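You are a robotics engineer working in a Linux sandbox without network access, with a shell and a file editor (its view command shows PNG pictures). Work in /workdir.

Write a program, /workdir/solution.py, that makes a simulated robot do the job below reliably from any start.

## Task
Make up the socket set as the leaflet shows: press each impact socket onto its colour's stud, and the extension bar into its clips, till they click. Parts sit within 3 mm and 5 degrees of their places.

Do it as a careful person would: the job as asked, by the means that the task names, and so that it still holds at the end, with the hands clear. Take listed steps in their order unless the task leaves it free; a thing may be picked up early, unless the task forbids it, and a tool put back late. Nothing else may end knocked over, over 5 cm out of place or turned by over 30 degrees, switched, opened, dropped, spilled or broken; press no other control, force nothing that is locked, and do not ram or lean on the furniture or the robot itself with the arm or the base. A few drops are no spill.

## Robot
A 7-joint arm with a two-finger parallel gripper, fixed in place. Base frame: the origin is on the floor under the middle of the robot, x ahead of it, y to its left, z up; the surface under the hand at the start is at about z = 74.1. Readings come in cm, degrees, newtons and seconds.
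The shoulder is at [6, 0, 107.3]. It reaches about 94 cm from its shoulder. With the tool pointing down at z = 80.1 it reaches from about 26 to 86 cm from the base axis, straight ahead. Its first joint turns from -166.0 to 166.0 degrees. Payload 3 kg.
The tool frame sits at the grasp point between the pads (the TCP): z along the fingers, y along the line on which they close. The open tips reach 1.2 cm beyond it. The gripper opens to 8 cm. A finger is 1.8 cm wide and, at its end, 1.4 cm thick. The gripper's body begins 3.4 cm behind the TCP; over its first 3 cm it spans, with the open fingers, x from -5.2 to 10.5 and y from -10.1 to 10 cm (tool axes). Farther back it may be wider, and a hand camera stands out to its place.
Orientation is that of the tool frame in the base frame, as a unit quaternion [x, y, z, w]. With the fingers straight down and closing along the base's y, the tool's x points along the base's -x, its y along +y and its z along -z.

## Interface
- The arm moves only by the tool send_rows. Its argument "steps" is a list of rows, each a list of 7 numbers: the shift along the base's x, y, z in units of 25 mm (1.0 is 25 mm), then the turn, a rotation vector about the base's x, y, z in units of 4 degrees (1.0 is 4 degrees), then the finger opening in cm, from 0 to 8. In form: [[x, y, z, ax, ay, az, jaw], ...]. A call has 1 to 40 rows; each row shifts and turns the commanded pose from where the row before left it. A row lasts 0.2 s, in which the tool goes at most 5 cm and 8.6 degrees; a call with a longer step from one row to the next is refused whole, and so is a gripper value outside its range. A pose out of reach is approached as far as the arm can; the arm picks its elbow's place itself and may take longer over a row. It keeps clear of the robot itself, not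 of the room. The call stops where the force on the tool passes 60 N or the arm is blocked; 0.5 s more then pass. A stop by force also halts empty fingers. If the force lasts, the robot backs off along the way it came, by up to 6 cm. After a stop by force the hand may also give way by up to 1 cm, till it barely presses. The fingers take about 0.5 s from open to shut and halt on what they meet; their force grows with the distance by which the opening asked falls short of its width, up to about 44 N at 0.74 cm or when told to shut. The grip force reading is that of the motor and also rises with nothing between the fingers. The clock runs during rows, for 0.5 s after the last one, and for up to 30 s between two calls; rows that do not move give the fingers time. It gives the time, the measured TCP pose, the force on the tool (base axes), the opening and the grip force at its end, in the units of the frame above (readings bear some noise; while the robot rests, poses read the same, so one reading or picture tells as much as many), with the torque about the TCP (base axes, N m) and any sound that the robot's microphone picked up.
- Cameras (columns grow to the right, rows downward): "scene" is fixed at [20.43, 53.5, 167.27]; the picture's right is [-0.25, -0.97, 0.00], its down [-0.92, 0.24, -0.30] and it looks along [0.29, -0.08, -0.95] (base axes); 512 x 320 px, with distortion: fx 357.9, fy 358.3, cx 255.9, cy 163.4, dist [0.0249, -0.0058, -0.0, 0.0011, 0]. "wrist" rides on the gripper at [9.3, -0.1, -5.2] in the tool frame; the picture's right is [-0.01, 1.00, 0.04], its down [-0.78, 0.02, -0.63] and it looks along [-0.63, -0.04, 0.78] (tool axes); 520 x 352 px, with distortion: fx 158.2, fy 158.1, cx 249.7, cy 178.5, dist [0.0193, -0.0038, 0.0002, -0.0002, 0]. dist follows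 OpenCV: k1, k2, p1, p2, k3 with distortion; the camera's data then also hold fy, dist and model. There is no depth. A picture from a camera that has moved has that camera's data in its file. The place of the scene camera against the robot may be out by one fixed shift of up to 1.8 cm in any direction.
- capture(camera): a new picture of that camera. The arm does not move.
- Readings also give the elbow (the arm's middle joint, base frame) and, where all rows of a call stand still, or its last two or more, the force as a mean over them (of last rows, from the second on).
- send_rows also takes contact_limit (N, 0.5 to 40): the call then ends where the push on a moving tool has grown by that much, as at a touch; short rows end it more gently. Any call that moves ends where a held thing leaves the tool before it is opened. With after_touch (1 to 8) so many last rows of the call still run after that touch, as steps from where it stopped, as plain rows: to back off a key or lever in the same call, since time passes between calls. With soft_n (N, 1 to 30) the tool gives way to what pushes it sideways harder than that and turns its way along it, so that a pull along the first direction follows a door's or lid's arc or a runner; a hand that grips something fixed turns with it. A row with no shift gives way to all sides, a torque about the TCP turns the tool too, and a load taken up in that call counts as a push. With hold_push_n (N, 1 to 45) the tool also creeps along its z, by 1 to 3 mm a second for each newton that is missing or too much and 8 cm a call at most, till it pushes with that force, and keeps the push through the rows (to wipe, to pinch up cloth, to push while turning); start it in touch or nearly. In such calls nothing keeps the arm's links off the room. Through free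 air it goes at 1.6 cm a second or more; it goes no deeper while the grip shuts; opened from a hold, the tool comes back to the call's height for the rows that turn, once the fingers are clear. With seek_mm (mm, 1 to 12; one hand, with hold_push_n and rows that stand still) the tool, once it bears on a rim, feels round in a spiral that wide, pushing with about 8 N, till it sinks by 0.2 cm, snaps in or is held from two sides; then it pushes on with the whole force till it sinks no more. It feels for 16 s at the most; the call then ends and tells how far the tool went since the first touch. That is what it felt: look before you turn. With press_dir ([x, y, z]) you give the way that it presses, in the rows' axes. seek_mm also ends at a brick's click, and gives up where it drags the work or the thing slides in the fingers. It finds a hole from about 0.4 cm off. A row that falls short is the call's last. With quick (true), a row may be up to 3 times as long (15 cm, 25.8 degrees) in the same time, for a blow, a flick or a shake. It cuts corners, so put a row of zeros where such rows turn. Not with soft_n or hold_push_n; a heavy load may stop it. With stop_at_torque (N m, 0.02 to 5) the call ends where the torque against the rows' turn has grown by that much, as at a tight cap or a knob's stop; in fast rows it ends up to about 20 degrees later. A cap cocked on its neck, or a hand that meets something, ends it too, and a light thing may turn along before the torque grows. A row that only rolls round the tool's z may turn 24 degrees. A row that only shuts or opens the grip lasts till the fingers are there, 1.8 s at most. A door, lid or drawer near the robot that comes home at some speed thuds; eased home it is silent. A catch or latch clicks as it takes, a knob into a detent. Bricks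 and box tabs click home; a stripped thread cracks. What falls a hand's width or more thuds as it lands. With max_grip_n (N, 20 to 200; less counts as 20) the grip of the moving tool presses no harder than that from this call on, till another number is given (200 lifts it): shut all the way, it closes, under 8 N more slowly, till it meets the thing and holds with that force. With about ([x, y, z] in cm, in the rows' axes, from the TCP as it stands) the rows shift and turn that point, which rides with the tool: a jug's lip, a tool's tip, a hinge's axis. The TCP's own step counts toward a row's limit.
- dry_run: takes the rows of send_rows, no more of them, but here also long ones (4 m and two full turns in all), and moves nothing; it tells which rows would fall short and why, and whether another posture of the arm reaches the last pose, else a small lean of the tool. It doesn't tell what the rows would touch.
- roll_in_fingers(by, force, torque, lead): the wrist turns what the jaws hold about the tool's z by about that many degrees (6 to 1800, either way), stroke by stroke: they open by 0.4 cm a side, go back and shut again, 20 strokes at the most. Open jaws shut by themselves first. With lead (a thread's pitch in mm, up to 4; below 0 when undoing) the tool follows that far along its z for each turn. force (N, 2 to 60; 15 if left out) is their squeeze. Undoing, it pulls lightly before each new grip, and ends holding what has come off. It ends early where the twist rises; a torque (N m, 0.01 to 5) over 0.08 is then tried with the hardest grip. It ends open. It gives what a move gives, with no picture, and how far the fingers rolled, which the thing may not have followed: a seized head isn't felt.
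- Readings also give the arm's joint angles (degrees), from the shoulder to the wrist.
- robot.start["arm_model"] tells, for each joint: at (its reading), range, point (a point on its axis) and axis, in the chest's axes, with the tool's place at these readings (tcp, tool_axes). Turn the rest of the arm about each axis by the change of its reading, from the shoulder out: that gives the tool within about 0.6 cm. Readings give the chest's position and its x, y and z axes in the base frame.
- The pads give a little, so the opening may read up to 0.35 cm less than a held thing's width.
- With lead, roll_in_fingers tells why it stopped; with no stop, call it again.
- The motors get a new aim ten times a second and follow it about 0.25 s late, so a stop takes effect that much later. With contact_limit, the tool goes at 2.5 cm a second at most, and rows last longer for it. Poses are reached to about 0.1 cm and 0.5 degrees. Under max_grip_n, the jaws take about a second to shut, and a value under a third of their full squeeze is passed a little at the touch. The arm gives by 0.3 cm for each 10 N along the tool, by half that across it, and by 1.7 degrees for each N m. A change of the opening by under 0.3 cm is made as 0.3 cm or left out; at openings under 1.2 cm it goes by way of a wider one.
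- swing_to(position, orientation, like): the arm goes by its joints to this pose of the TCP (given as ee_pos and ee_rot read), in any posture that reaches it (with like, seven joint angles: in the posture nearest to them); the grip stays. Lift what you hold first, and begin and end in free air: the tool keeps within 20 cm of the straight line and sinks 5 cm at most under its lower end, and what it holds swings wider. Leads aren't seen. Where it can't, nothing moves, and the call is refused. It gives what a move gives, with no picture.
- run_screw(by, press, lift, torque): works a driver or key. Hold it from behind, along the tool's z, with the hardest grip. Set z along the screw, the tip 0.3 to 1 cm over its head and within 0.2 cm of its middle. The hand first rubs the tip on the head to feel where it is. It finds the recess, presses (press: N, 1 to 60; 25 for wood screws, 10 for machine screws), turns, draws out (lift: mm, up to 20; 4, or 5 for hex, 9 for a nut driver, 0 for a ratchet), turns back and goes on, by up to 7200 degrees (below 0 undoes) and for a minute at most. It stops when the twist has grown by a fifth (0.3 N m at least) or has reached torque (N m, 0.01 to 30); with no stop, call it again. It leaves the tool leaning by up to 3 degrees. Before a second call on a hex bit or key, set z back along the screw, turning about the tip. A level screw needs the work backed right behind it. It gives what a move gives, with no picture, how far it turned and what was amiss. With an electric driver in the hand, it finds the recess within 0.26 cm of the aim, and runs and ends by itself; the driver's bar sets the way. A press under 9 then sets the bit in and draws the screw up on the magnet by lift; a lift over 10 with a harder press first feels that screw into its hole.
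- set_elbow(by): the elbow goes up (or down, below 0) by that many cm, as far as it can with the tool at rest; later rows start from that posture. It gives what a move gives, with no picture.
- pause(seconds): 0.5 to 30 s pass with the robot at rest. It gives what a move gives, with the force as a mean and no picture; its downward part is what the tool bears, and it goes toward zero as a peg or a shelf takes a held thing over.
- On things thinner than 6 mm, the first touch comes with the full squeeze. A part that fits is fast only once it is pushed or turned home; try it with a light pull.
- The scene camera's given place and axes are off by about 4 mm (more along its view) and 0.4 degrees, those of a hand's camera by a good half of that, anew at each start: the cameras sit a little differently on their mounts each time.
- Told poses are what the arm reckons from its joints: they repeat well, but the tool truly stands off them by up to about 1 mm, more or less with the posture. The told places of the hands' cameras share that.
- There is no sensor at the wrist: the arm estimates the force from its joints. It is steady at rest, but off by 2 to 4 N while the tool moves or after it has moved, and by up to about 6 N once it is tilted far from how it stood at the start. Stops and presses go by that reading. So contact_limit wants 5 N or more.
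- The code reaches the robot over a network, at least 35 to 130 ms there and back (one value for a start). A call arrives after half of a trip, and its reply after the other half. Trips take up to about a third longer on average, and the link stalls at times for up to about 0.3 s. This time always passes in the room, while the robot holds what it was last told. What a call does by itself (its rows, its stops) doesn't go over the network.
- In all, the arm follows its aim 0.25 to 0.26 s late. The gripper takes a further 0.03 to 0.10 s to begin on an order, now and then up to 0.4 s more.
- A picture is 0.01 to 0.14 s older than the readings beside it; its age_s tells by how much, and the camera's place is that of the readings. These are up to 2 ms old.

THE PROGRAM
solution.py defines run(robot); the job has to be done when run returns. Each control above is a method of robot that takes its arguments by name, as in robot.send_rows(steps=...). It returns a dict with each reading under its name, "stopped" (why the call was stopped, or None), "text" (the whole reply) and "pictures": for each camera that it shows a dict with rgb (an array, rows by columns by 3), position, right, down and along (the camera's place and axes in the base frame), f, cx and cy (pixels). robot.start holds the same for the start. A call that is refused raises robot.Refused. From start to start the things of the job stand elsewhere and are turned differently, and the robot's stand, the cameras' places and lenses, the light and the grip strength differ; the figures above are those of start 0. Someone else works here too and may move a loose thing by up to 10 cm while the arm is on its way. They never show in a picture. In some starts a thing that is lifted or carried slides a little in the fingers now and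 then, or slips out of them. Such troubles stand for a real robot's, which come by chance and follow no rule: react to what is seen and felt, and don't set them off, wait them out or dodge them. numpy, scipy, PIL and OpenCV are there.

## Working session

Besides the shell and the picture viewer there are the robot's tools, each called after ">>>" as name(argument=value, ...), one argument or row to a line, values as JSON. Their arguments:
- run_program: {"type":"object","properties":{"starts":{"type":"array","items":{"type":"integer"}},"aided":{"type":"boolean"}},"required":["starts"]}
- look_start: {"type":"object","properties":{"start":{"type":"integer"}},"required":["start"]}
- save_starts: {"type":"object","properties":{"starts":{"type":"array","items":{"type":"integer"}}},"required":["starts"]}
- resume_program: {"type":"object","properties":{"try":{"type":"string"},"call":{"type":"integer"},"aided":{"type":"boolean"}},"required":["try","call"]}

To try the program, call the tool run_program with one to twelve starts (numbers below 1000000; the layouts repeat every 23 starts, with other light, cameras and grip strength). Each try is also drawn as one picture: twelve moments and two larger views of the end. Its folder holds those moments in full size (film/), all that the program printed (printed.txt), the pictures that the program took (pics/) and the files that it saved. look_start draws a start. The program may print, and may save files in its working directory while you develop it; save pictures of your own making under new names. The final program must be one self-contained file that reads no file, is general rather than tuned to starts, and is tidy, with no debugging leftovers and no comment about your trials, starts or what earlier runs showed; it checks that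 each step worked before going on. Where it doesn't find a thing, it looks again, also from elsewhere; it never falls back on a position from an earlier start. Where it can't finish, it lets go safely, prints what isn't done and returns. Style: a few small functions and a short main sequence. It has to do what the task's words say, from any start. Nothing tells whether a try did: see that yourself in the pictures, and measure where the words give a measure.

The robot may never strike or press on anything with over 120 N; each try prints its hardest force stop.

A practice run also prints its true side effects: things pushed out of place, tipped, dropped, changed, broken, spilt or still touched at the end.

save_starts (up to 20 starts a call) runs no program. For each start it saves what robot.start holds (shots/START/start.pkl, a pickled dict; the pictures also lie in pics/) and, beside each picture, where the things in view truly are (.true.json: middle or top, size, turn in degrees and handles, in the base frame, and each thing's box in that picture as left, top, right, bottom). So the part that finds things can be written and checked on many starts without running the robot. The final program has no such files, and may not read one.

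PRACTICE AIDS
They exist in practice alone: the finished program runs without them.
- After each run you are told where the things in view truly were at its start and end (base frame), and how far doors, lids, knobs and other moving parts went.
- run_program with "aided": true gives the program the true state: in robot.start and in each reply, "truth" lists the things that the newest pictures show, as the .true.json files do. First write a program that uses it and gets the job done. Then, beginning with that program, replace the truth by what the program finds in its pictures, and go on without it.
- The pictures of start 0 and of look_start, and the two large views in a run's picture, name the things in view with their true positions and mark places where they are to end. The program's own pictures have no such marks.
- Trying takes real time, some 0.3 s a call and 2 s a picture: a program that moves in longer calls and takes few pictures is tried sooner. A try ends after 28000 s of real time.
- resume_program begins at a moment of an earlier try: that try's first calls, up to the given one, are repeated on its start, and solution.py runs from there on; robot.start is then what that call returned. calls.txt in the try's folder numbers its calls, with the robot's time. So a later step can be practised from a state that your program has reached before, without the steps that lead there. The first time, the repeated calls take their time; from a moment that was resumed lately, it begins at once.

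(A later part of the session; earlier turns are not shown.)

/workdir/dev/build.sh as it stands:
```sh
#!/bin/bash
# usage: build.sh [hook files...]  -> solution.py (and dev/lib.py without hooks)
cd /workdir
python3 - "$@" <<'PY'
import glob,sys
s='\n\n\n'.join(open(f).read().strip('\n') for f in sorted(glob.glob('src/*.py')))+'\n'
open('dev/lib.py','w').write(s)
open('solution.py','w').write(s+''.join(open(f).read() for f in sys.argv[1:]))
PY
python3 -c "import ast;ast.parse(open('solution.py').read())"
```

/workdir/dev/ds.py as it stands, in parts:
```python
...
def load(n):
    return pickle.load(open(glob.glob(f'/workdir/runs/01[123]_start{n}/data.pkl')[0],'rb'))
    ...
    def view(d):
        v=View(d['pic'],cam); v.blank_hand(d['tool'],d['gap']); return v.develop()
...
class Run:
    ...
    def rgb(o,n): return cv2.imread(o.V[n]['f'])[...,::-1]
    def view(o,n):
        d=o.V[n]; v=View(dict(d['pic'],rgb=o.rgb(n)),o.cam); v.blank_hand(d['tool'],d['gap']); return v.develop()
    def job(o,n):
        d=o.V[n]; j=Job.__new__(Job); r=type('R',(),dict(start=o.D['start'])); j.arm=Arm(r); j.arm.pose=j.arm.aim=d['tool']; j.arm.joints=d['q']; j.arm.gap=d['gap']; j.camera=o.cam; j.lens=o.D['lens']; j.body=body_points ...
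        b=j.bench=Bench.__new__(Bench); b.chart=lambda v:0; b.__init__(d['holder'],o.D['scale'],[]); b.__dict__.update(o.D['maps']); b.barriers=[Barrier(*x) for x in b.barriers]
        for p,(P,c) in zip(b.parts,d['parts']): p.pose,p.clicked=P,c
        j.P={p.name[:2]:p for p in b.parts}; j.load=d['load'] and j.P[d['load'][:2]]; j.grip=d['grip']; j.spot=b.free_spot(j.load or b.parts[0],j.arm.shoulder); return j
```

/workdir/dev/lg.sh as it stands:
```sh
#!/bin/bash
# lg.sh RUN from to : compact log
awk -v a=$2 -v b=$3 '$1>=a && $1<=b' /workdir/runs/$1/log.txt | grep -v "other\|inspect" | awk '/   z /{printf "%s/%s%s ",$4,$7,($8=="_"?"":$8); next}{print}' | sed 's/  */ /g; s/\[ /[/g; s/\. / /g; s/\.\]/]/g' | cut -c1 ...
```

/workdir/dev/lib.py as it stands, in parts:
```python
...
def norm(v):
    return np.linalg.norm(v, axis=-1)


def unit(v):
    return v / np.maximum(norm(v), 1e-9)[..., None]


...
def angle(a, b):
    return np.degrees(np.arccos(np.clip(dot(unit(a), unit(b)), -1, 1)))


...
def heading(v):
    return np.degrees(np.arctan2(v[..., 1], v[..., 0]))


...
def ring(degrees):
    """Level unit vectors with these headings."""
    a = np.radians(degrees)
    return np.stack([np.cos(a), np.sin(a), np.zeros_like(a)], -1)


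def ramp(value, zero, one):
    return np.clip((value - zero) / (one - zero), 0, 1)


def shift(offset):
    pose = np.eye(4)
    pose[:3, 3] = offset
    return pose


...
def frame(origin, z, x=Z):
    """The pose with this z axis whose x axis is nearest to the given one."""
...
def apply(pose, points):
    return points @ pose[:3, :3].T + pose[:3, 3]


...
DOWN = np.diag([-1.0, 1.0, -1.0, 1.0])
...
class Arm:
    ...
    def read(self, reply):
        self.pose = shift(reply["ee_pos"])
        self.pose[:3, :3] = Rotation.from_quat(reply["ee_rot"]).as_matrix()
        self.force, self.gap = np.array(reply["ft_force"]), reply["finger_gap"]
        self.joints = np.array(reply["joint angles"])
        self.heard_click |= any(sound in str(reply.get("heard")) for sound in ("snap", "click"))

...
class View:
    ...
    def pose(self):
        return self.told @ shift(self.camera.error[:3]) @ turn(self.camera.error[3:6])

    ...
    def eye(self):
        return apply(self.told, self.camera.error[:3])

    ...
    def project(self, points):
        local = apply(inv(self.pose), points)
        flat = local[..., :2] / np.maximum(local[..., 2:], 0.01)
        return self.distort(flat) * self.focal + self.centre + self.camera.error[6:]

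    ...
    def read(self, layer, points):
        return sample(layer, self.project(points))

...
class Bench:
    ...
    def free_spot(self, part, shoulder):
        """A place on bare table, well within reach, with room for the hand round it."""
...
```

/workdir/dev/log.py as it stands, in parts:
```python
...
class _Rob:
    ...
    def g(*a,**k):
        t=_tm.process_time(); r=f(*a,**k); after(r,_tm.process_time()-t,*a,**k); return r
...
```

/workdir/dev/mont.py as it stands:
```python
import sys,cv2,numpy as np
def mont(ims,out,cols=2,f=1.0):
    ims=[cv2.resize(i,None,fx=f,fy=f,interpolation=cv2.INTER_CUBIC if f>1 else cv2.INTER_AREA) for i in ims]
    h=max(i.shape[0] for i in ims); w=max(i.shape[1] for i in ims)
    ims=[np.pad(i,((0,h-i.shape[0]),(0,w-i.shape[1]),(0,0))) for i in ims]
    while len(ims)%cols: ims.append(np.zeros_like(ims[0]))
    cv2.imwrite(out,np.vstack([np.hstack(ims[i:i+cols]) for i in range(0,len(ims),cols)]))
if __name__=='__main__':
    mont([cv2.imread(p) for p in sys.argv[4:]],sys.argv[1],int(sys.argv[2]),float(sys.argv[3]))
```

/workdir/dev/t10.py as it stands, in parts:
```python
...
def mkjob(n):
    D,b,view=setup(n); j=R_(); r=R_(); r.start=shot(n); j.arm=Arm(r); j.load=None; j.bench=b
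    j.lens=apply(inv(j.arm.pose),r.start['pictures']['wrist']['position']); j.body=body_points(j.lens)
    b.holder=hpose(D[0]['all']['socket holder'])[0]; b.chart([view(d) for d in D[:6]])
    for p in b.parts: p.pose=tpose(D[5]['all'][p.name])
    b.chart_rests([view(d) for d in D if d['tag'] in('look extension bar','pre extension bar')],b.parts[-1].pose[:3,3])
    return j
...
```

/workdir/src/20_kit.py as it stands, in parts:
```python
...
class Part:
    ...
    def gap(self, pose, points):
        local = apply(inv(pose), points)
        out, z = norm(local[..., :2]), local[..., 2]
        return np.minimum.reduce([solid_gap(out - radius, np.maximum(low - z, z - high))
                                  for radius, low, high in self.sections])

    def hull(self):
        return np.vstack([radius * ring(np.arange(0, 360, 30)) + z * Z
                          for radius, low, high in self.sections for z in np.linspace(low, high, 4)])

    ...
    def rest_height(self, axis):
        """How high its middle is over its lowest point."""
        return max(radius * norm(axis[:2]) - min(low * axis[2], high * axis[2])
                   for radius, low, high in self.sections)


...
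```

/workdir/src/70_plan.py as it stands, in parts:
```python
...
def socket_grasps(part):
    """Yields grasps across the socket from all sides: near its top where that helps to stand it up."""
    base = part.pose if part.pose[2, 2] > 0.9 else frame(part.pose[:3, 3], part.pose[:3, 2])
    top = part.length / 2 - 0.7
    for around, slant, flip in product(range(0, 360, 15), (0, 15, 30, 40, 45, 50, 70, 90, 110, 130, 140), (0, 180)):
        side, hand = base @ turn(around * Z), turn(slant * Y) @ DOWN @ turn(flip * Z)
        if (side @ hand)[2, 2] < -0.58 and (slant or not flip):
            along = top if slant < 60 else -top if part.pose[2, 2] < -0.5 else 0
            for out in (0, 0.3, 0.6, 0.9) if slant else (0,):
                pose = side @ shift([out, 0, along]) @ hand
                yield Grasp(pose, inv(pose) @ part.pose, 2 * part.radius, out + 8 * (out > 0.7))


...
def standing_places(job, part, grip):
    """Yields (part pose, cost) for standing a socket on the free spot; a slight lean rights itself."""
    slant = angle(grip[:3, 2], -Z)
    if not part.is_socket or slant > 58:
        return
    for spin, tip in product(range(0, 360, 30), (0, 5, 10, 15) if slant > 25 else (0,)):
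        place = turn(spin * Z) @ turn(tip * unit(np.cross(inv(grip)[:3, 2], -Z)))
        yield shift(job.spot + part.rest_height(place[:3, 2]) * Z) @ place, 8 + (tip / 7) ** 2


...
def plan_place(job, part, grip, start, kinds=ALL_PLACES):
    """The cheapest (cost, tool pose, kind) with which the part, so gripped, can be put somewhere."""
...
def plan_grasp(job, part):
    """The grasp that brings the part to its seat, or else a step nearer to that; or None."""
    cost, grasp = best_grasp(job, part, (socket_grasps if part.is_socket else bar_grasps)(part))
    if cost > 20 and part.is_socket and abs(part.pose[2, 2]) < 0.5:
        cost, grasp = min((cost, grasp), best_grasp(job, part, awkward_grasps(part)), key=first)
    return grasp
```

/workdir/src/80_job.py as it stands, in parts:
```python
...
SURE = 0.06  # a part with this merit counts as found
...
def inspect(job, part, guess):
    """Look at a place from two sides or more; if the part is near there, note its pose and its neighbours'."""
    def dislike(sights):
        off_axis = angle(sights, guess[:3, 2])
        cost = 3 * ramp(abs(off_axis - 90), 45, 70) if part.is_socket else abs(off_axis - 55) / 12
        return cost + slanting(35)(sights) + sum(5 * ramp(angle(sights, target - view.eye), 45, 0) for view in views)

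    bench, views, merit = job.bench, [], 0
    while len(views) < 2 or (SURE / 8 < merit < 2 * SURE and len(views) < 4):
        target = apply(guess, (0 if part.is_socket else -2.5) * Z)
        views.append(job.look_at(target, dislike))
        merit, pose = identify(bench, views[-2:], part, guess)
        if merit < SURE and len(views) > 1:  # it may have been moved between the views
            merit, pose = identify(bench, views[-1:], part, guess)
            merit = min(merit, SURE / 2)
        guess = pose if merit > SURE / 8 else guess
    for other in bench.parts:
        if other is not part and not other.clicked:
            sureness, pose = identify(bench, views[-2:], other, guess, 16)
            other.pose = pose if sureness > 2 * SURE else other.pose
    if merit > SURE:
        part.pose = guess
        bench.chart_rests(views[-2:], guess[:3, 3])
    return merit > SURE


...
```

```bash
cd /workdir && cat > dev/t20.py <<'E'
# random dropped poses -> plan chains
from t10 import *
def one(n):
    j=mkjob(n); b=j.bench; rs=np.random.default_rng(n); out=[]
    for p in b.parts:
        for where in ('spot','plate','beside'):
            for _ in range(300):
                how=rs.choice(['ly','ly','up','dn']) if p.is_socket else 'ly'; ax=ring(rs.uniform(0,360)) if how=='ly' else unit(rs.normal(0,.01,3)+(Z if how=='up' else -Z))
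                if where=='spot': c=b.free_spot(p,j.arm.shoulder)+rs.normal(0,3,3)*(X+Y)
                elif where=='plate': c=apply(b.holder,rs.uniform(-1,1,3)*[11,7.5,0]*b.scale)
                else: c=apply(b.holder,rs.uniform(-1,1,3)*[16,12.5,0]*b.scale); c[2]=b.table
                P=frame(c+p.rest_height(ax)*Z,ax,ring(rs.uniform(0,360))); h=np.vstack([p.hull()*[k,k,1] for k in (1,.5,0)])
                if b.gap(apply(P,h),p).min()>-.03: break
            else: continue
            p.pose=P; m=''; t0=time.time()
            for k in range(6):
                j.spot=b.free_spot(p,j.arm.shoulder); g=plan_grasp(j,p)
                if g is None: m+=' NONE'; break
                c,tool,kind=plan_place(j,p,g.grip,g.pose); m+=' %s(%.0f,%.0f)'%(kind.__name__[:2],g.cost,c); p.pose=tool@g.grip
                if kind is seat_places: break
                if kind is standing_places: p.pose=frame(j.spot+p.length/2*Z,Z,p.pose[:3,0])
            out.append((n,p.name[:2],where,str(how),apply(inv(b.holder),P[:3,3])[:2].round(),m,k,time.time()-t0))
        p.clicked=True
    return out
if __name__=='__main__':
    O=sum(Pool(2).map(one,range(0,23,int(sys.argv[1])),1),[])
    print(len(O),Counter((o[3],o[6]) for o in O),max(o[7] for o in O))
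    for o in O:
        if 'NONE' in o[5] or o[6]>3: print(*o[:6])
E
cd dev; time python3 t10.py; time python3 t20.py 3
```

```text
 0 | 15 ly90ek24(15,19) st45(2,11) se0(0,0) 13s
 1 | 22 st30(7,9) se0(0,0) | ex ly90(7,17) se90(2,1) 20s
 2 | 21 ly90(8,17) st45(1,9) se0(0,0) 23s
 3 | 27 se0(6,0) | 15 ly90k20(12,19) st45(3,11) se0(1,0) 17s
 4 | ex ly90(6,17) se90(2,0) 22s
 5 | 27 st40(8,9) se0(0,0) | 17 ly90ek6(8,18) st45(1,11) se0(0,0) 23s
 6 | ex ly90(6,17) se90(1,0) 21s
 7 | ex ly90(6,17) se90(2,0) 10s
 8 20s
 9 | 15 ly90e(6,18) st40(3,11) se0(0,0) 23s
10 | 27 se0(7,0) | 19 st45(7,10) se0(0,0) 25s
11 14s
12 | 19 ly90e(8,18) st45(1,10) se0(0,0) | ex se110(8,6) 26s
13 | 27 se0(6,0) 32s
14 | 15 ly90ek24(17,18) st45(2,10) se0(0,0) 16s
15 | 17 ly90ek12(8,18) st45(2,11) se0(0,0) | ex ly90(6,17) se90(1,1) 24s
16 22s
17 15s
18 13s
19 | 15 st50(6,11) se0(0,0) 14s
20 | 17 ly90ek24(12,18) st45(2,10) se0(0,0) 19s
21 25s
22 | 30 st45(6,9) se0(0,0) | 21 ly90ek24(11,18) st40(2,9) se0(0,0) 27s
Still running in the background as job /tmp/bash_jobs.1000/7be603abc355 (pid 6583).
real	4m13.060s
user	8m2.979s
sys	0m1.132s
```

```bash
tail -n +24 /tmp/bash_jobs.1000/7be603abc355/stdout
```

```text
216 Counter({('up', 0): 61, ('ly', 2): 54, ('dn', 2): 28, ('ly', 1): 23, ('ly', 0): 21, ('dn', 3): 18, ('dn', 0): 11}) 12.254519939422607
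0 22 beside dn [ 13. -11.]  NONE
0 17 beside dn [-13.   5.]  NONE
0 19 beside dn [-1. 11.]  NONE
3 ex beside ly [ 7. 10.]  NONE
6 21 plate dn [5. 2.]  NONE
6 21 beside dn [-10.  11.]  NONE
9 27 beside dn [-4. 11.]  NONE
9 15 beside dn [  4. -11.]  NONE
9 21 beside dn [ 10. -12.]  NONE
12 15 beside dn [ 11. -12.]  NONE
12 21 beside dn [ 13. -10.]  NONE
21 15 beside dn [-14.   7.]  NONE
```

```bash
cd /workdir && python3 - <<'E'
f='src/70_plan.py'; s=open(f).read()
s=s.replace('''    top = part.length / 2 - 0.7
    for around, slant, flip in product(range(0, 360, 15), (0, 15, 30, 40, 45, 50, 70, 90, 110, 130, 140), (0, 180)):
''','''    top, slants = part.length / 2 - 0.7, (0, 15, 30, 40, 45, 50, 70, 90, 110, 130, 135, 140, 160, 180)
    for around, slant, flip in product(range(0, 360, 15), slants, (0, 180)):
''').replace("and (slant or not flip):","and (slant % 180 or not flip):").replace("(0, 0.3, 0.6, 0.9) if slant else (0,)","(0, 0.3, 0.6, 0.9) if slant % 180 else (0,)")
s=s.replace('''    """Yields (part pose, cost) for standing a socket on the free spot; a slight lean rights itself."""
    slant = angle(grip[:3, 2], -Z)
''','''    """Yields (part pose, cost) for standing a socket on the free spot, if need be
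    on its head; a slight lean rights itself."""
    way_up, price = (np.eye(4), 8) if grip[2, 2] < 0 else (DOWN, 40)
    held = grip @ way_up
    slant = angle(held[:3, 2], -Z)
''').replace('''np.cross(inv(grip)[:3, 2], -Z)))
        yield shift(job.spot + part.rest_height(place[:3, 2]) * Z) @ place, 8 + (tip / 7) ** 2''','''np.cross(inv(held)[:3, 2], -Z)))
        yield shift(job.spot + part.rest_height(place[:3, 2]) * Z) @ place @ way_up, price + (tip / 7) ** 2''')
open(f,'w').write(s)
f='dev/t20.py'; s=open(f).read()
s=s.replace("p.pose=frame(j.spot+p.length/2*Z,Z,","p.pose=frame(j.spot+p.length/2*Z,Z*np.sign(p.pose[2,2]),")
open(f,'w').write(s)
E
dev/build.sh dev/log.py; cd dev; time python3 t20.py 6
```

```text
108 Counter({('up', 0): 35, ('ly', 2): 19, ('dn', 3): 16, ('dn', 2): 14, ('ly', 1): 14, ('ly', 0): 9, ('dn', 4): 1}) 11.20502519607544
18 19 beside dn [ -5. -12.]  st(0,40) ly(6,25) ly(1,18) st(2,13) se(0,0)
real	2m46.730s
user	4m55.924s
sys	0m0.478s
```

>>> run_program(
  starts=[3,6,9,10,11,13],
  aided=true,
)

```text
start 3: the program ran to its end; ended at 1045 s after 828 calls; force stops 2, the hardest at 77 N; side effects: wj sockets socket21 on the floor; picture: runs/031_start3/film.png
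truly, at the start (base frame, cm): socket holder middle [65.2, -3.0, 76.6], turned -102.0 degrees; fifteen-millimetre impact socket middle [78.6, -8.4, 76.1], turned -80.0 degrees; seventeen-millimetre impact socket middle [57.2, 16.1, 77.0], turned 42.0 degrees; nineteen-millimetre impact socket middle [70.2, -28.8, 77.1], turned 113.0 degrees; twenty-one-millimetre impact socket middle [72.8, 20.8, 77.2], turned -150.0 degrees; twenty-two-millimetre impact socket middle [51.6, 8.1, 76.7], turned -85.0 degrees; twenty-four-millimetre impact socket middle [47.5, 0.4, 76.8], turned -40.0 degrees; twenty-seven-millimetre impact socket middle [79.1, 30.1, 76.8], turned -57.0 degrees; thirty-millimetre impact socket middle [78.5, -33.7, 76.8], turned -87.0 degrees; long extension bar middle [50.3, -28.1, 77.3], turned -91.0 degrees; socket set parts board middle [58.1, -28.2, 76.0], turned -91.0 degrees
truly, at the end (base frame, cm): socket holder middle [65.2, -3.1, 76.6], turned -102.0 degrees; fifteen-millimetre impact socket middle [66.5, 4.9, 78.0], turned 167.0 degrees; seventeen-millimetre impact socket middle [65.4, -0.3, 78.0], turned 170.0 degrees; nineteen-millimetre impact socket middle [70.2, -28.8, 77.1], turned 113.0 degrees; twenty-two-millimetre impact socket middle [71.7, 3.9, 78.0], turned -103.0 degrees; twenty-four-millimetre impact socket middle [70.7, -1.4, 78.2], turned -15.0 degrees; twenty-seven-millimetre impact socket middle [69.6, -6.7, 78.1], turned -101.0 degrees; thirty-millimetre impact socket middle [68.5, -12.0, 78.1], turned -101.0 degrees; long extension bar middle [50.3, -28.1, 77.3], turned -91.0 degrees; socket set parts board middle [58.1, -28.2, 76.0], turned -91.0 degrees
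Stopped: the 21 mm socket was not found. Not fitted: 21 mm socket, 19 mm socket, extension bar.
['142:press_home 22 False True', '259:STOP passed its limit at 64 N (th', '260:press_home 27 False True', '317:slip', '377:press_home 17 False True', '514:STOP passed its limit at 77 N (th', '515:press_home 15 False True', '532:slip', '626:slip', '677:slip', '677:heard thud', '679:heard thud', '680:heard thud', '688:miss 21']

start 6: the program ran to its end; ended at 894 s after 670 calls; force stops 0; side effects: none; picture: runs/031_start6/film.png
truly, at the start (base frame, cm): socket holder middle [63.6, 10.3, 76.2], turned -87.0 degrees; fifteen-millimetre impact socket middle [38.1, 0.1, 75.7], turned 155.0 degrees; seventeen-millimetre impact socket middle [63.7, 36.3, 76.5], turned -134.0 degrees; nineteen-millimetre impact socket middle [79.5, -15.1, 75.8], turned -99.0 degrees; twenty-one-millimetre impact socket middle [68.2, 45.2, 76.8], turned 99.0 degrees; twenty-two-millimetre impact socket middle [72.8, 41.9, 77.1], turned -81.0 degrees; twenty-four-millimetre impact socket middle [44.9, 5.9, 76.4], turned -135.0 degrees; twenty-seven-millimetre impact socket middle [50.2, 21.0, 76.4], turned 139.0 degrees; thirty-millimetre impact socket middle [36.5, -10.1, 76.4], turned 9.0 degrees; long extension bar middle [54.1, -12.5, 76.3], turned -25.0 degrees; socket set parts board middle [61.8, -13.1, 75.6], turned -95.0 degrees
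truly, at the end (base frame, cm): socket holder middle [63.6, 10.3, 76.2], turned -87.0 degrees; fifteen-millimetre impact socket middle [62.7, 18.3, 77.6], turned 5.0 degrees; seventeen-millimetre impact socket middle [63.0, 13.0, 77.6], turned -84.0 degrees; nineteen-millimetre impact socket middle [63.3, 7.6, 77.6], turned -84.0 degrees; twenty-one-millimetre impact socket middle [63.6, 2.2, 77.6], turned -85.0 degrees; twenty-two-millimetre impact socket middle [68.1, 18.6, 77.6], turned -87.0 degrees; twenty-four-millimetre impact socket middle [68.4, 13.3, 77.7], turned -177.0 degrees; twenty-seven-millimetre impact socket middle [68.7, 7.9, 77.7], turned 94.0 degrees; thirty-millimetre impact socket middle [69.0, 2.5, 77.7], turned 3.0 degrees; long extension bar middle [58.2, 10.0, 77.3], turned -87.0 degrees; socket set parts board middle [61.8, -13.2, 75.6], turned -95.0 degrees; leaflet middle [88.4, 11.2, 87.8], turned -94.0 degrees; socket set parts board middle [61.2, 41.6, 74.9], turned -90.0 degrees
All eight sockets and the extension bar have clicked home.
['96:nopick 22', '336:slip', '535:posture']

start 9: the program ran to its end; ended at 1145 s after 837 calls; force stops 0; side effects: none; picture: runs/031_start9/film.png
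truly, at the start (base frame, cm): socket holder middle [68.0, -9.9, 76.0], turned -94.0 degrees; fifteen-millimetre impact socket middle [75.7, -28.9, 76.4], turned -160.0 degrees; seventeen-millimetre impact socket middle [54.6, 8.3, 76.4], turned 24.0 degrees; nineteen-millimetre impact socket middle [60.4, -39.7, 76.5], turned -74.0 degrees; twenty-one-millimetre impact socket middle [59.5, 15.0, 76.7], turned -179.0 degrees; twenty-two-millimetre impact socket middle [70.8, 26.9, 76.1], turned -146.0 degrees; twenty-four-millimetre impact socket middle [82.8, -35.7, 76.2], turned -155.0 degrees; twenty-seven-millimetre impact socket middle [65.1, 16.2, 77.1], turned -67.0 degrees; thirty-millimetre impact socket middle [60.8, -47.9, 76.2], turned 1.0 degrees; long extension bar middle [54.8, -32.5, 76.7], turned -96.0 degrees; pump crank middle [57.5, 37.8, 78.1], turned -68.0 degrees; priming stopper middle [64.5, 40.3, 76.3], turned -68.0 degrees
truly, at the end (base frame, cm): socket holder middle [68.0, -9.9, 76.0], turned -94.0 degrees; fifteen-millimetre impact socket middle [68.2, -0.9, 77.6], turned 179.0 degrees; seventeen-millimetre impact socket middle [67.8, -6.9, 77.7], turned 86.0 degrees; nineteen-millimetre impact socket middle [67.4, -12.8, 77.6], turned 86.0 degrees; twenty-one-millimetre impact socket middle [67.0, -18.7, 77.6], turned 177.0 degrees; twenty-two-millimetre impact socket middle [74.2, -1.4, 77.6], turned 177.0 degrees; twenty-four-millimetre impact socket middle [73.7, -7.3, 77.7], turned 87.0 degrees; twenty-seven-millimetre impact socket middle [73.3, -13.2, 77.7], turned -94.0 degrees; thirty-millimetre impact socket middle [72.9, -19.1, 77.7], turned -4.0 degrees; long extension bar middle [62.1, -9.5, 77.2], turned 86.0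 degrees; socket set parts board middle [66.2, 14.3, 74.6], turned -98.0 degrees; socket set parts board middle [63.3, -33.3, 75.3], turned -96.0 degrees
All eight sockets and the extension bar have clicked home.
['89:posture', '259:slip', '261:nopick 17', '603:slip', '738:slip', '757:miss ex', '771:posture', '782:survey']

start 10: the program ran to its end; ended at 638 s after 481 calls; force stops 0; side effects: none; picture: runs/031_start10/film.png
truly, at the start (base frame, cm): socket holder middle [68.2, 11.2, 75.9], turned -93.0 degrees; fifteen-millimetre impact socket middle [77.6, -16.5, 76.2], turned 99.0 degrees; seventeen-millimetre impact socket middle [51.6, 11.4, 75.3], turned 14.0 degrees; nineteen-millimetre impact socket middle [50.7, 2.5, 75.5], turned -15.0 degrees; twenty-one-millimetre impact socket middle [78.1, 34.0, 76.5], turned 179.0 degrees; twenty-two-millimetre impact socket middle [44.5, 12.2, 76.0], turned 30.0 degrees; twenty-four-millimetre impact socket middle [91.6, -15.1, 76.1], turned 12.0 degrees; twenty-seven-millimetre impact socket middle [59.5, 47.4, 76.1], turned 120.0 degrees; thirty-millimetre impact socket middle [41.4, -6.7, 76.1], turned -17.0 degrees; long extension bar middle [59.8, -13.5, 76.6], turned -87.0 degrees; socket set parts board middle [68.4, -13.1, 75.2], turned -87.0 degrees
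truly, at the end (base frame, cm): socket holder middle [68.2, 11.2, 75.9], turned -93.0 degrees; fifteen-millimetre impact socket middle [77.6, -16.5, 76.2], turned 99.0 degrees; seventeen-millimetre impact socket middle [51.6, 11.4, 75.3], turned 14.0 degrees; nineteen-millimetre impact socket middle [50.7, 2.5, 75.5], turned -15.0 degrees; twenty-one-millimetre impact socket middle [78.1, 34.0, 76.5], turned 179.0 degrees; twenty-two-millimetre impact socket middle [74.2, 19.9, 77.4], turned -3.0 degrees; twenty-four-millimetre impact socket middle [73.9, 13.9, 77.5], turned 87.0 degrees; twenty-seven-millimetre impact socket middle [59.5, 47.4, 76.1], turned 120.0 degrees; thirty-millimetre impact socket middle [41.4, -6.7, 76.1], turned -17.0 degrees; long extension bar middle [59.8, -13.5, 76.6], turned -87.0 degrees
Stopped: the 30 mm socket was not found. Not fitted: 30 mm socket, 27 mm socket, 17 mm socket, 15 mm socket, 21 mm socket, 19 mm socket, extension bar.
['131:miss 22', '144:miss 22', '163:miss 22', '180:miss 22', '194:posture', '205:survey', '232:slip', '289:miss 30', '297:miss 30', '305:miss 30', '329:survey', '339:miss 30', '347:miss 30', '361:miss 30']

start 11: the program ran to its end; ended at 1077 s after 813 calls; force stops 1, the hardest at 60 N; side effects: none; picture: runs/031_start11/film.png
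truly, at the start (base frame, cm): socket holder middle [66.7, -10.0, 74.9], turned -99.0 degrees; fifteen-millimetre impact socket middle [54.6, -25.0, 75.2], turned -179.0 degrees; seventeen-millimetre impact socket middle [57.8, 12.8, 75.2], turned -31.0 degrees; nineteen-millimetre impact socket middle [51.6, -17.7, 74.5], turned -95.0 degrees; twenty-one-millimetre impact socket middle [55.0, 8.1, 75.5], turned -40.0 degrees; twenty-two-millimetre impact socket middle [71.2, 16.0, 75.9], turned -26.0 degrees; twenty-four-millimetre impact socket middle [48.3, -8.2, 75.1], turned -106.0 degrees; twenty-seven-millimetre impact socket middle [68.1, 20.4, 76.0], turned 149.0 degrees; thirty-millimetre impact socket middle [59.6, -44.0, 75.1], turned 30.0 degrees; long extension bar middle [48.5, -30.8, 75.6], turned -95.0 degrees; socket set parts board middle [65.7, 13.4, 73.6], turned -106.0 degrees
truly, at the end (base frame, cm): socket holder middle [66.6, -10.0, 74.9], turned -99.0 degrees; fifteen-millimetre impact socket middle [67.5, -1.6, 76.3], turned -11.0 degrees; seventeen-millimetre impact socket middle [66.6, -7.2, 76.4], turned -100.0 degrees; nineteen-millimetre impact socket middle [65.8, -12.8, 76.3], turned -5.0 degrees; twenty-one-millimetre impact socket middle [65.0, -18.3, 76.4], turned 171.0 degrees; twenty-two-millimetre impact socket middle [73.1, -2.5, 76.3], turned -9.0 degrees; twenty-four-millimetre impact socket middle [72.2, -8.1, 76.4], turned -100.0 degrees; twenty-seven-millimetre impact socket middle [71.4, -13.6, 76.4], turned 171.0 degrees; thirty-millimetre impact socket middle [70.5, -19.2, 76.4], turned 80.0 degrees; long extension bar middle [61.0, -9.2, 76.1], turned -99.0 degrees; socket set parts board middle [56.5, -31.5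, 74.3], turned -95.0 degrees; socket set parts board middle [65.7, 13.4, 73.6], turned -106.0 degrees
All eight sockets and the extension bar have clicked home.
['387:slip', '387:heard thud', '595:slip', '595:heard thud', '635:noentry 77.62', '663:STOP passed its limit at 60 N (th', '687:slip', '687:heard thud']

start 13: the program ran to its end; ended at 1023 s after 751 calls; force stops 4, the hardest at 96 N; side effects: none; picture: runs/031_start13/film.png
truly, at the start (base frame, cm): socket holder middle [38.1, -28.2, 75.4], turned -53.0 degrees; fifteen-millimetre impact socket middle [55.8, -50.2, 74.9], turned 43.0 degrees; seventeen-millimetre impact socket middle [66.8, -19.0, 75.7], turned 149.0 degrees; nineteen-millimetre impact socket middle [29.0, -81.3, 75.0], turned 25.0 degrees; twenty-one-millimetre impact socket middle [50.8, -52.8, 75.2], turned 46.0 degrees; twenty-two-millimetre impact socket middle [75.5, -37.4, 75.5], turned 133.0 degrees; twenty-four-millimetre impact socket middle [22.6, -32.7, 75.6], turned 180.0 degrees; twenty-seven-millimetre impact socket middle [76.6, -19.9, 75.6], turned -106.0 degrees; thirty-millimetre impact socket middle [24.5, -62.1, 76.1], turned -168.0 degrees; long extension bar middle [27.4, -51.4, 75.5], turned -73.0 degrees; socket set parts board middle [32.7, -57.5, 74.8], turned -135.0 degrees
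truly, at the end (base frame, cm): socket holder middle [38.0, -28.2, 75.4], turned -53.0 degrees; fifteen-millimetre impact socket middle [32.9, -21.9, 76.8], turned -53.0 degrees; seventeen-millimetre impact socket middle [36.1, -26.2, 76.8], turned -144.0 degrees; nineteen-millimetre impact socket middle [39.4, -30.6, 76.8], turned -143.0 degrees; twenty-one-millimetre impact socket middle [42.6, -34.9, 76.8], turned -143.0 degrees; twenty-two-millimetre impact socket middle [37.2, -18.6, 76.8], turned 127.0 degrees; twenty-four-millimetre impact socket middle [40.5, -23.0, 76.9], turned -143.0 degrees; twenty-seven-millimetre impact socket middle [43.7, -27.3, 76.9], turned -142.0 degrees; thirty-millimetre impact socket middle [46.9, -31.7, 76.9], turned -143.0 degrees; long extension bar middle [33.7, -31.4, 76.5], turned -53.0 degrees; socket set parts board middle [32.7, -57.5, 74.8], turned -135.0 degrees; socket set parts board middle [61.1, -23.6, 74.1], turned -161.0 degrees
All eight sockets and the extension bar have clicked home.
['72:STOP passed its limit at 63 N (th', '156:STOP passed its limit at 60 N (th', '318:miss 15', '433:STOP passed its limit at 96 N (th', '543:STOP passed its limit at 60 N (th', '569:survey']
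```

```bash
cd /workdir; dev/lg.sh 031_start10 42 42 200; dev/lg.sh 031_start10 112 222 130 | grep -v "holder\|time_s" | head -48; dev/lg.sh 031_start10 278 306 130
```

```text
79.03/6 78.96/7 78.80/8 78.72/7 78.58/8snap 119 159 pressed [11.56 69.26 78.69 -0.41 1.24 74.23]
119 159 FITTED 24 mm socket 7.12
124 166 look [16 41 85 -0 -0 -179] [14 4 2 154 -0 21 -180] gap 7.94
124 166 id 22 1 0.34 [40 4.5 75.8] ax[-0.03 -0.02 1 ] err[-0.08 -0.08 -0.17] tilt 0
83.88/-0 131 175 look [11 36 84 -17 19 41] [13 6 3 150 -21 46 -19] gap 7.94
131 175 id 22 2 0.00 [40 4.5 75.8] ax[-0.03 -0.02 1 ] err[-0.08 -0.08 -0.17] tilt 0
131 175 id 22 1 0.00 [40 4.5 75.8] ax[-0.03 -0.02 1 ] err[-0.08 -0.08 -0.17] tilt 0
131 175 !! miss 22
138 184 look [51 74 85 -0 0 -91] [51 49 0 77 -1 54 91] gap 7.94
138 184 id 22 1 0.00 [53.1 56.4 76.5] ax[-0.03 -0.29 0.96] err[13.02 51.77 0.55] tilt 0
144 195 look [50 74 85 0 -0 -180] [48 50 3 75 -2 55 -179] gap 7.94
144 195 id 22 2 0.00 [53.1 56.2 75.5] ax[0.32 -0.95 0.05] err[13 51.62 -0.51] tilt 0
144 195 id 22 1 0.01 [53.3 55.8 76.4] ax[0.29 0.93 -0.23] err[13.16 51.18 0.41] tilt 0
144 195 !! miss 22
148 200 look [24 77 87 0 0 -179] [23 56 2 63 -2 62 -180] gap 7.94
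148 200 id 22 1 0.01 [75.4 22 76.5] ax[0.92 0.2 -0.33] err[35.28 17.44 0.46] tilt 0
155 212 look [25 79 85 -0 0 -46] [26 62 -1 54 1 64 45] gap 7.94
155 212 id 22 2 0.00 [73.9 22.9 77.8] ax[0.24 0.92 -0.31] err[33.81 18.32 1.76] tilt 0
155 212 id 22 1 0.01 [74.9 21.5 76.2] ax[0.2 0.94 -0.26] err[34.76 16.91 0.19] tilt 0
159 217 look [18 71 85 0 -0 -1] [17 44 1 87 -0 49 1] gap 7.94
159 217 id 22 2 0.00 [73.7 21.2 75.7] ax[0.24 -0.32 0.92] err[33.61 16.61 -0.27] tilt 0
159 217 id 22 1 0.02 [72.8 20.9 76.9] ax[-0.98 0.1 -0.17] err[32.72 16.27 0.86] tilt 0
163 222 look [17 69 85 0 0 91] [15 41 2 92 -1 48 -90] gap 7.94
163 222 id 22 2 0.00 [73.5 17.4 76.2] ax[0.65 0.76 0.09] err[33.43 12.79 0.18] tilt 0
163 222 id 22 1 0.00 [72.8 20.9 76.9] ax[-0.98 0.1 -0.17] err[32.72 16.27 0.86] tilt 0
163 222 !! miss 22
169 232 look [54 87 85 0 -40 -180] [52 65 2 65 -5 10 -177] gap 7.94
169 232 id 22 1 0.00 [64.3 81.5 76.1] ax[1 0.01 -0.04] err[24.19 76.91 0.11] tilt 0
175 238 look [53 88 90 1 -40 92] [52 62 2 62 -1 15 -92] gap 7.94
175 238 id 22 2 0.00 [64.3 81.5 76.1] ax[1 0.01 -0.04] err[24.19 76.91 0.11] tilt 0
175 238 id 22 1 0.01 [65.1 82.4 76.1] ax[-0.96 -0.27 -0.08] err[25.04 77.79 0.13] tilt 0
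180 246 look [56 90 90 -1 -40 -91] [56 68 -2 50 0 22 92] gap 7.94
180 246 id 22 2 0.00 [65.1 82.4 76.1] ax[-0.96 -0.27 -0.08] err[25.04 77.79 0.13] tilt 0
180 246 id 22 1 0.00 [65.1 82.4 76.1] ax[-0.96 -0.27 -0.08] err[25.04 77.79 0.13] tilt 0
180 246 !! miss 22
185 254 look [46 52 104 -0 10 0] [43 3 3 118 -0 69 0] gap 7.94
189 257 look [22 56 104 -0 10 -0] [24 9 -1 110 0 71 0] gap 7.94
193 261 look [-2 56 104 -0 10 0] [-2 9 -0 109 -0 71 -0] gap 7.94
194 262 !! posture
194 262 [-26 3 0 118 0 69 0] [-14 3 -12 118 1 70 -1]
197 264 look [-26 52 104 -0 10 0] [-14 3 -12 118 1 70 -1] gap 7.94
201 268 look [-15 36 98 -0 25 0] [-14 -10 -0 142 -0 73 0] gap 7.94
205 271 look [35 36 98 0 25 -0] [33 -10 2 142 0 73 -0] gap 7.94
205 271 !! survey
84.26/-1 209 275 look [8 37 84 0 25 -1] [8 9 -1 144 1 52 0] gap 7.94
209 275 id 22 1 0.00 [50.9 2.9 75.3] ax[0.1 -0.99 -0.1 ] err[10.76 -1.69 -0.72] tilt 0
214 283 look [6 41 92 0 0 -179] [8 -9 -2 154 -0 34 -180] gap 7.94
214 283 id 22 2 0.01 [50.9 2.4 75.3] ax[-0.22 -0.97 0.02] err[10.76 -2.22 -0.74] tilt 0
279 378 pressed [16.18 71.07 78.65 -1.33 0.53 130.79]
279 378 FITTED 22 mm socket 31.88
284 383 look [-11 42 92 -0 0 -179] [-7 -6 -4 151 -1 34 -180] gap 7.99
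284 383 id 30 1 0.33 [41.5 -6.7 76 ] ax[-0.03 -0.01 1 ] err[0.05 -0.01 -0.1 ] tilt 0
83.96/-1 289 391 look [-10 39 84 0 25 -1] [-8 11 -2 141 1 52 -0] gap 7.99
289 391 id 30 2 0.00 [41.5 -6.7 76 ] ax[-0.03 -0.01 1 ] err[0.05 -0.01 -0.1 ] tilt 0
289 391 id 30 1 0.00 [41.5 -6.7 76 ] ax[-0.03 -0.01 1 ] err[0.05 -0.01 -0.1 ] tilt 0
289 391 !! miss 30
293 395 look [0 64 85 -0 -0 -1] [0 33 -0 106 0 41 1] gap 7.99
293 395 id 30 1 0.00 [70.4 -0.4 76.9] ax[0.88 0.44 0.19] err[28.99 6.28 0.75] tilt 0
297 400 look [1 66 85 0 0 -91] [2 35 -1 102 1 43 90] gap 7.99
297 400 id 30 2 0.00 [71.3 -0.3 76.8] ax[0.16 -0.49 0.86] err[29.92 6.43 0.67] tilt 0
297 400 id 30 1 0.01 [73.2 3.9 77.9] ax[0.17 0.92 -0.35] err[31.76 10.6 1.85] tilt 0
297 400 !! miss 30
301 406 look [12 58 85 0 0 -91] [12 24 -0 122 0 34 91] gap 7.99
301 406 id 30 1 0.00 [68.7 5.3 77.9] ax[0.85 -0.52 -0.09] err[27.28 11.96 1.79] tilt 0
305 411 look [11 56 85 -0 0 -1] [11 22 0 125 -1 33 1] gap 7.99
305 411 id 30 2 0.00 [62.1 10.5 76.8] ax[0.95 -0.3 -0.04] err[20.69 17.17 0.68] tilt 0
305 411 id 30 1 0.00 [66 1.3 78.2] ax[1 -0.02 -0.08] err[24.6 8.01 2.06] tilt 0
305 411 !! miss 30
```

```bash
cd /workdir && rm -f v/a.png; python3 - <<'E'
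import sys; sys.path.insert(0,'dev')
from ds import *
R=Run('031_start10'); ims=[]
for n,k in ((131,'22'),(284,'30'),(289,'30')):
    v=R.view(n); im=np.ascontiguousarray(R.rgb(n)[...,::-1]); c=np.array(R.V[n]['all'][k+' mm socket']['centre']); cv2.circle(im,tuple(v.project(c).astype(int)),30,(0,255,255)); ims.append(im)
j=R.job(289); b=j.bench; print([(x.pose[:2,3],heading(x.pose[:3,0]),x[1:]) for x in b.barriers])
m=np.dstack([b.board_distance<0,b.bare,b.foreign_distance<0]).astype(np.uint8)*200; ims.append(np.ascontiguousarray(m[::-1,::-1][:,15:535]))
mont(ims,'v/a.png',2)
E
```

```text
[(array([ 65.6, -41.2]), np.float64(-86.0), (200, 0, 200)), (array([102.8,  47. ]), np.float64(4.000000000000001), (200, 0, 200)), (array([84.6 ,  9.38]), np.float64(3.7468325624578473), (np.float64(19.800000000000278), 19.5, 29)), (array([77.06, 89.83]), np.float64(4.400602882295239), (np.float64(19.800000000000278), 19.5, 29))]
```

View /workdir/v/a.png

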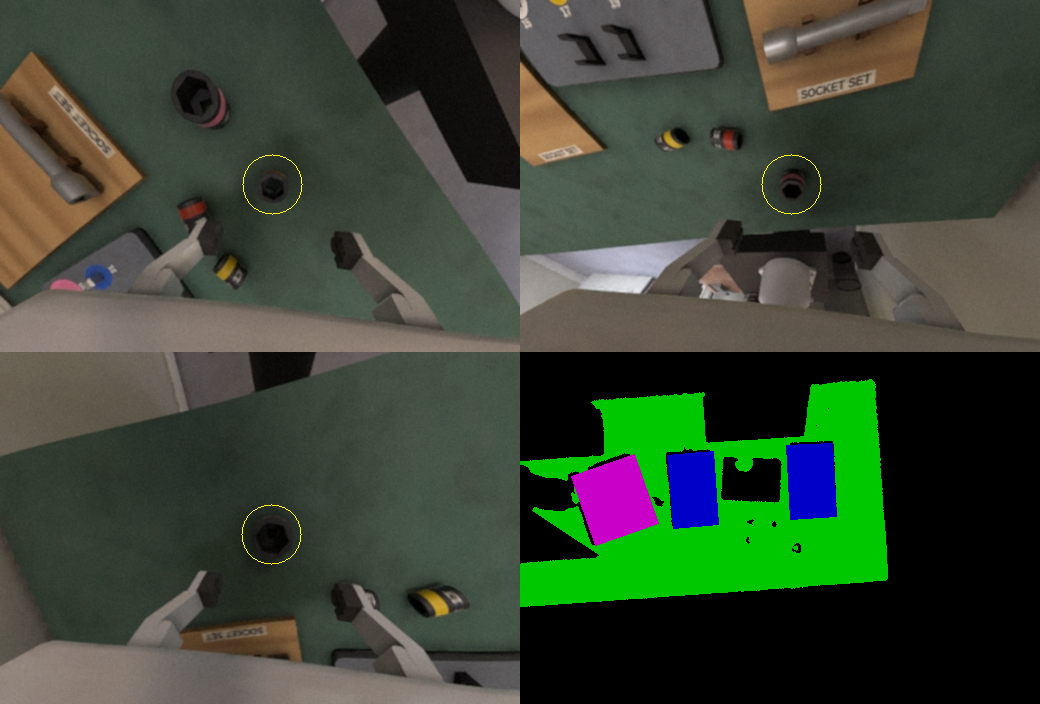

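```bash
cd /workdir && python3 - <<'E'
f='src/80_job.py'; s=open(f).read()
s=s.replace("cost = 3 * ramp(abs(off_axis - 90), 45, 70) if part.is_socket else abs(off_axis - 55) / 12","cost = 20 * ramp(abs(off_axis - 90), 45, 80) ** 2 + (0 if part.is_socket else abs(off_axis - 55) / 12)")
s=s.replace('''    bench, views, merit = job.bench, [], 0
    while len(views) < 2 or (SURE / 8 < merit < 2 * SURE and len(views) < 4):
''','''    bench, views, merit, hope = job.bench, [], 0, 0
    while len(views) < 2 or (merit < 2 * SURE and hope > SURE / 5 and len(views) < 4):
''').replace('''        guess = pose if merit > SURE / 8 else guess
''','''        guess, hope = pose if merit > SURE / 8 else guess, max(merit, hope / 3)
''')
open(f,'w').write(s)
E
dev/lg.sh 031_start13 295 330 130 | grep -v "holder\|time_s"; dev/lg.sh 031_start13 415 435 230 | grep -v "holder\|time_s";  dev/lg.sh 031_start9 730 800 130 | grep -v "holder\|time_s\|look"; dev/lg.sh 031_start3 664 690 250 | grep -v "holder"; sed -n '670,680p' runs/031_start3/calls.txt
```

```text
78.69/4 78.61/6 78.60/11 78.60/13 299 407 wiggle
78.28/13 78.25/14 78.24/18 78.13/25 78.06/29 77.63/19snap 309 416 pressed [-41.1 39.87 77.78 -0.1 -0.58 17.58]
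309 416 FITTED 17 mm socket 12.96
314 422 look [-16 72 85 0 -0 0] [-17 46 1 84 -1 50 -0] gap 8.00
314 422 id 15 1 0.00 [76.3 -20.1 76 ] ax[0.41 0.17 0.9 ] err[20.46 30.15 1.13] tilt 90
318 427 look [-17 74 85 -0 0 90] [-18 49 2 78 -2 54 -90] gap 8.00
318 427 id 15 2 0.00 [76.3 -20.1 76 ] ax[0.41 0.17 0.9 ] err[20.46 30.15 1.13] tilt 90
318 427 id 15 1 0.00 [76.3 -20.1 76 ] ax[0.41 0.17 0.9 ] err[20.46 30.15 1.13] tilt 90
318 427 !! miss 15
83.86/2 322 432 look [-46 70 84 0 0 1] [-45 42 -1 92 1 46 -1] gap 8.00
322 432 id 15 1 0.38 [55.8 -50.2 75 ] ax[0.68 -0.73 0 ] err[-0.05 -0.05 0.06] tilt 90
327 439 look [-44 70 85 -0 -0 134] [-45 41 1 91 -2 48 -133] gap 8.00
327 439 id 15 2 0.35 [55.7 -50.2 75 ] ax[0.69 -0.72 -0.03] err[-0.06 -0.03 0.07] tilt 90
327 439 grasp 15 2.02 jaw 3.88 [-45.3 70.7 75.6 0 1.4 -1.2] grip [0 0 0.6] [-1 -0 -0] spot [61.2 3.6 73.74] 6.68
416 575 look [-39 35 84 0 0 106] [-34 -1 -6 166 1 16 -107] gap 2.30
417 576 hand 0.95 [-0.01 0.03 0.01] ang 0.13 roll -1.17 [32.8 -21.9 82.5] ax[-0 0 1] err[0.01 0.01 0.03] tilt 0
79.35/1 79.13/0 78.93/2 78.82/6 78.79/11 78.79/15 426 588 wiggle
78.44/12 78.44/13 78.44/16 78.38/21 78.34/26 78.28/33 433 593 !! STOP passed its limit at 96 N (th
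77.77/2snap 435 596 pressed [-39.28 34.69 77.97 0.49 0.49 106.88]
435 596 FITTED 15 mm socket 19.97
733 1002 pre 0.98 [-0.01 -0.02 -0.06] [54.8 -32.5 76.8] ax[-0.1 -0.99 -0.01] err[0.01 0.02 0.08] tilt 10
736 1011 picked gap 1.57 of 1.64
738 1014 !! slip
744 1020 id ex 1 0.03 [71.1 -4.6 78 ] ax[1 -0.03 0.07] err[9.09 4.78 0.85] tilt 11
748 1024 id ex 2 0.02 [61.8 -11.3 77.3] ax[-0.09 -1 0.03] err[-0.19 -1.86 0.11] tilt 11
748 1024 id ex 1 0.04 [74.3 -10.9 75.8] ax[-0.82 0.57 0.03] err[12.31 -1.45 -1.37] tilt 11
753 1033 id ex 2 0.01 [76.2 -5.6 75.7] ax[-0.08 -1 0.03] err[14.21 3.85 -1.48] tilt 11
753 1033 id ex 1 0.09 [76.1 -4.9 75.6] ax[0.14 0.52 0.84] err[14.14 4.5 -1.65] tilt 11
757 1039 id ex 2 0.00 [76.1 -4.9 75.6] ax[0.14 0.52 0.84] err[14.14 4.5 -1.65] tilt 11
757 1039 id ex 1 0.02 [69.2 2.4 76.6] ax[0.97 -0.17 0.18] err[7.25 11.82 -0.63] tilt 11
757 1039 !! miss ex
771 1055 !! posture
771 1055 [-45 3 0 118 0 69 0] [-32 2 -13 118 1 69 -1]
782 1064 !! survey
787 1075 id ex 1 0.15 [61.9 -9.5 77.2] ax[-0.07 -1 0 ] err[-0.14 -0.12 -0.04] tilt 11
793 1086 id ex 2 0.11 [62 -9.4 77.2] ax[-0.07 -1 -0 ] err[-0.03 -0.03 0.04] tilt 11
797 1091 id ex 2 0.04 [61.9 -10.4 77.4] ax[-0.07 -1 0.05] err[-0.12 -1 0.21] tilt 11
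797 1091 id ex 1 0.04 [66.7 1.1 76.9] ax[-0.99 0.04 0.09] err[4.67 10.48 -0.3 ] tilt 11
664 859 look [41 53 85 0 -0 91] [40 18 1 131 -0 30 -91] gap 7.99
664 859 id 21 2 0.37 [45.5 35.6 76.4] ax[-0.49 0.87 -0.01] err[-0.04 -0.02 0.01] tilt 90
664 859 grasp 21 2.52 jaw 4.40 [43.2 53.4 77 -49.4 12.2 76.2] grip [0.22 -0 1.2 ] [-0.64 -0 -0.77] spot [45.6 35.6 74.93] 1.49
671 868 look [43 53 82 -49 12 76] [56 36 1 111 -48 71 -31] gap 4.39
671 868 pre 0.94 [0.02 -0.03 -0.02] [45.5 35.6 76.4] ax[-0.49 0.87 -0.01] err[-0.04 -0.02 0.01] tilt 90
674 877 picked gap 2.84 of 2.80
677 881 !! slip
677 881 time_s: 881.3 ee_pos: [45.76, 35.95, 88.66] ee_rot: [0.901, -0.302, 0.192, 0.246] ft_force: [1.0, 0.4, -0.5] torque: [-0.28, -0.12, 0.24] finger_gap: 0.0 grasp_force: 18.1 joint angles: [47.4, 23.9, 4.1, 114.7, -34.9, 67.2, -70.2] elbow: [19.
677 881 !! heard thud
678 881 look [42 54 89 -34 14 101] [47 24 4 115 -35 67 -70] gap 0.00
679 882 !! heard thud
680 884 !! heard thud
684 888 look [41 51 87 0 -20 0] [40 12 1 147 -0 1 0] gap 7.99
684 888 id 21 1 0.00 [46.1 35.2 76.9] ax[0 0 1] err[27.43 -184.79 74.53] tilt 90
688 892 look [40 53 86 0 -0 91] [37 18 3 131 -2 31 -90] gap 7.99
688 892 id 21 2 0.00 [46.1 35.2 76.9] ax[0 0 1] err[26.43 -222.99 74.53] tilt 90
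688 892 id 21 1 0.00 [46.1 35.2 76.9] ax[0 0 1] err[26.43 -222.99 74.53] tilt 90
688 892 !! miss 21
670 868.1 s send_rows
671 868.1 s capture
672 874.9 s send_rows
673 876.1 s send_rows
674 877.2 s send_rows
675 878.6 s send_rows
676 879.5 s swing_to
677 881.3 s swing_to
678 881.3 s capture
679 882.3 s send_rows
680 883.7 s send_rows
```

```bash
cd /workdir && cat > dev/slips.py <<'E'
import sys,re,glob,pickle,numpy as np
for d in sorted(sum([glob.glob('/workdir/runs/'+a) for a in sys.argv[1:]],[])):
    L=open(d+'/log.txt').read().split('\n'); D=pickle.load(open(d+'/data.pkl','rb')); C={int(l.split()[0]):l.split()[-1] for l in open(d+'/calls.txt') if l.split() and l.split()[0].isdigit()}
    V=[v for v in D['V'] if v['holder'] is not None]; table=V[-1]['holder'][2,3]-1.45*D['scale']; out=[]
    for i,l in enumerate(L):
        if ' grasp ' in l: name=l.split()[3]
        if 'picked' in l: n0,t0=int(l.split()[0]),int(l.split()[1])
        if '!!' in l and ('slip' in l or 'held thing' in l):
            n=int(l.split()[0]); p=np.array(eval(re.search(r'ee_pos: (\[.*?\])',L[i+1])[1]))
            nx=[int(m.split()[0]) for m in L[i:] if ' grasp ' in m or 'cpu' in m][0]; v=[v for v in V if v['n']<=nx][-1]
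            if v['all']: t=[t for k,t in v['all'].items() if k[:2]==name][0]; c=t['centre']
            else: c=[P[:3,3] if P is not None else np.zeros(3) for P,k in v['parts'] if not k][0]
            out.append('%s %s+%d h%.0f d%.0f'%(name,C[n][:2],n-n0,p[2]-table,np.linalg.norm((c-p)[:2])))
    print(d[-7:].strip('_start'),' | '.join(out))
E
python3 dev/slips.py '02[578]*' '031*'
```

```text
14 
8 22 sw+2 h14 d10
0 
28 24 se+1 h13 d5
1 22 se+1 h9 d3 | 22 sw+2 h12 d1 | 30 se+1 h10 d0 | 27 se+3 h11 d0 | 17 sw+2 h11 d7 | 17 se+1 h11 d0 | 15 se+1 h9 d1 | 15 se+1 h4 d1 | 21 se+1 h11 d1 | 19 se+9 h10 d3
2 30 sw+2 h12 d16 | 15 sw+3 h11 d6 | 19 se+1 h12 d0
3 22 sw+2 h12 d1 | 22 se+1 h12 d1
6 27 se+1 h12 d1 | 17 sw+3 h14 d7
7 
9 
10 22 se+1 h12 d2
11 15 sw+4 h14 d4 | 21 sw+4 h16 d8 | 19 sw+4 h14 d7
13 
3 17 sw+2 h12 d1 | 21 se+1 h5 d0 | 21 se+3 h11 d4 | 21 sw+3 h14 d224
6 15 se+1 h4 d0
9 17 se+40 h5 d2 | 19 se+1 h11 d7 | ex sw+2 h11 d0
```

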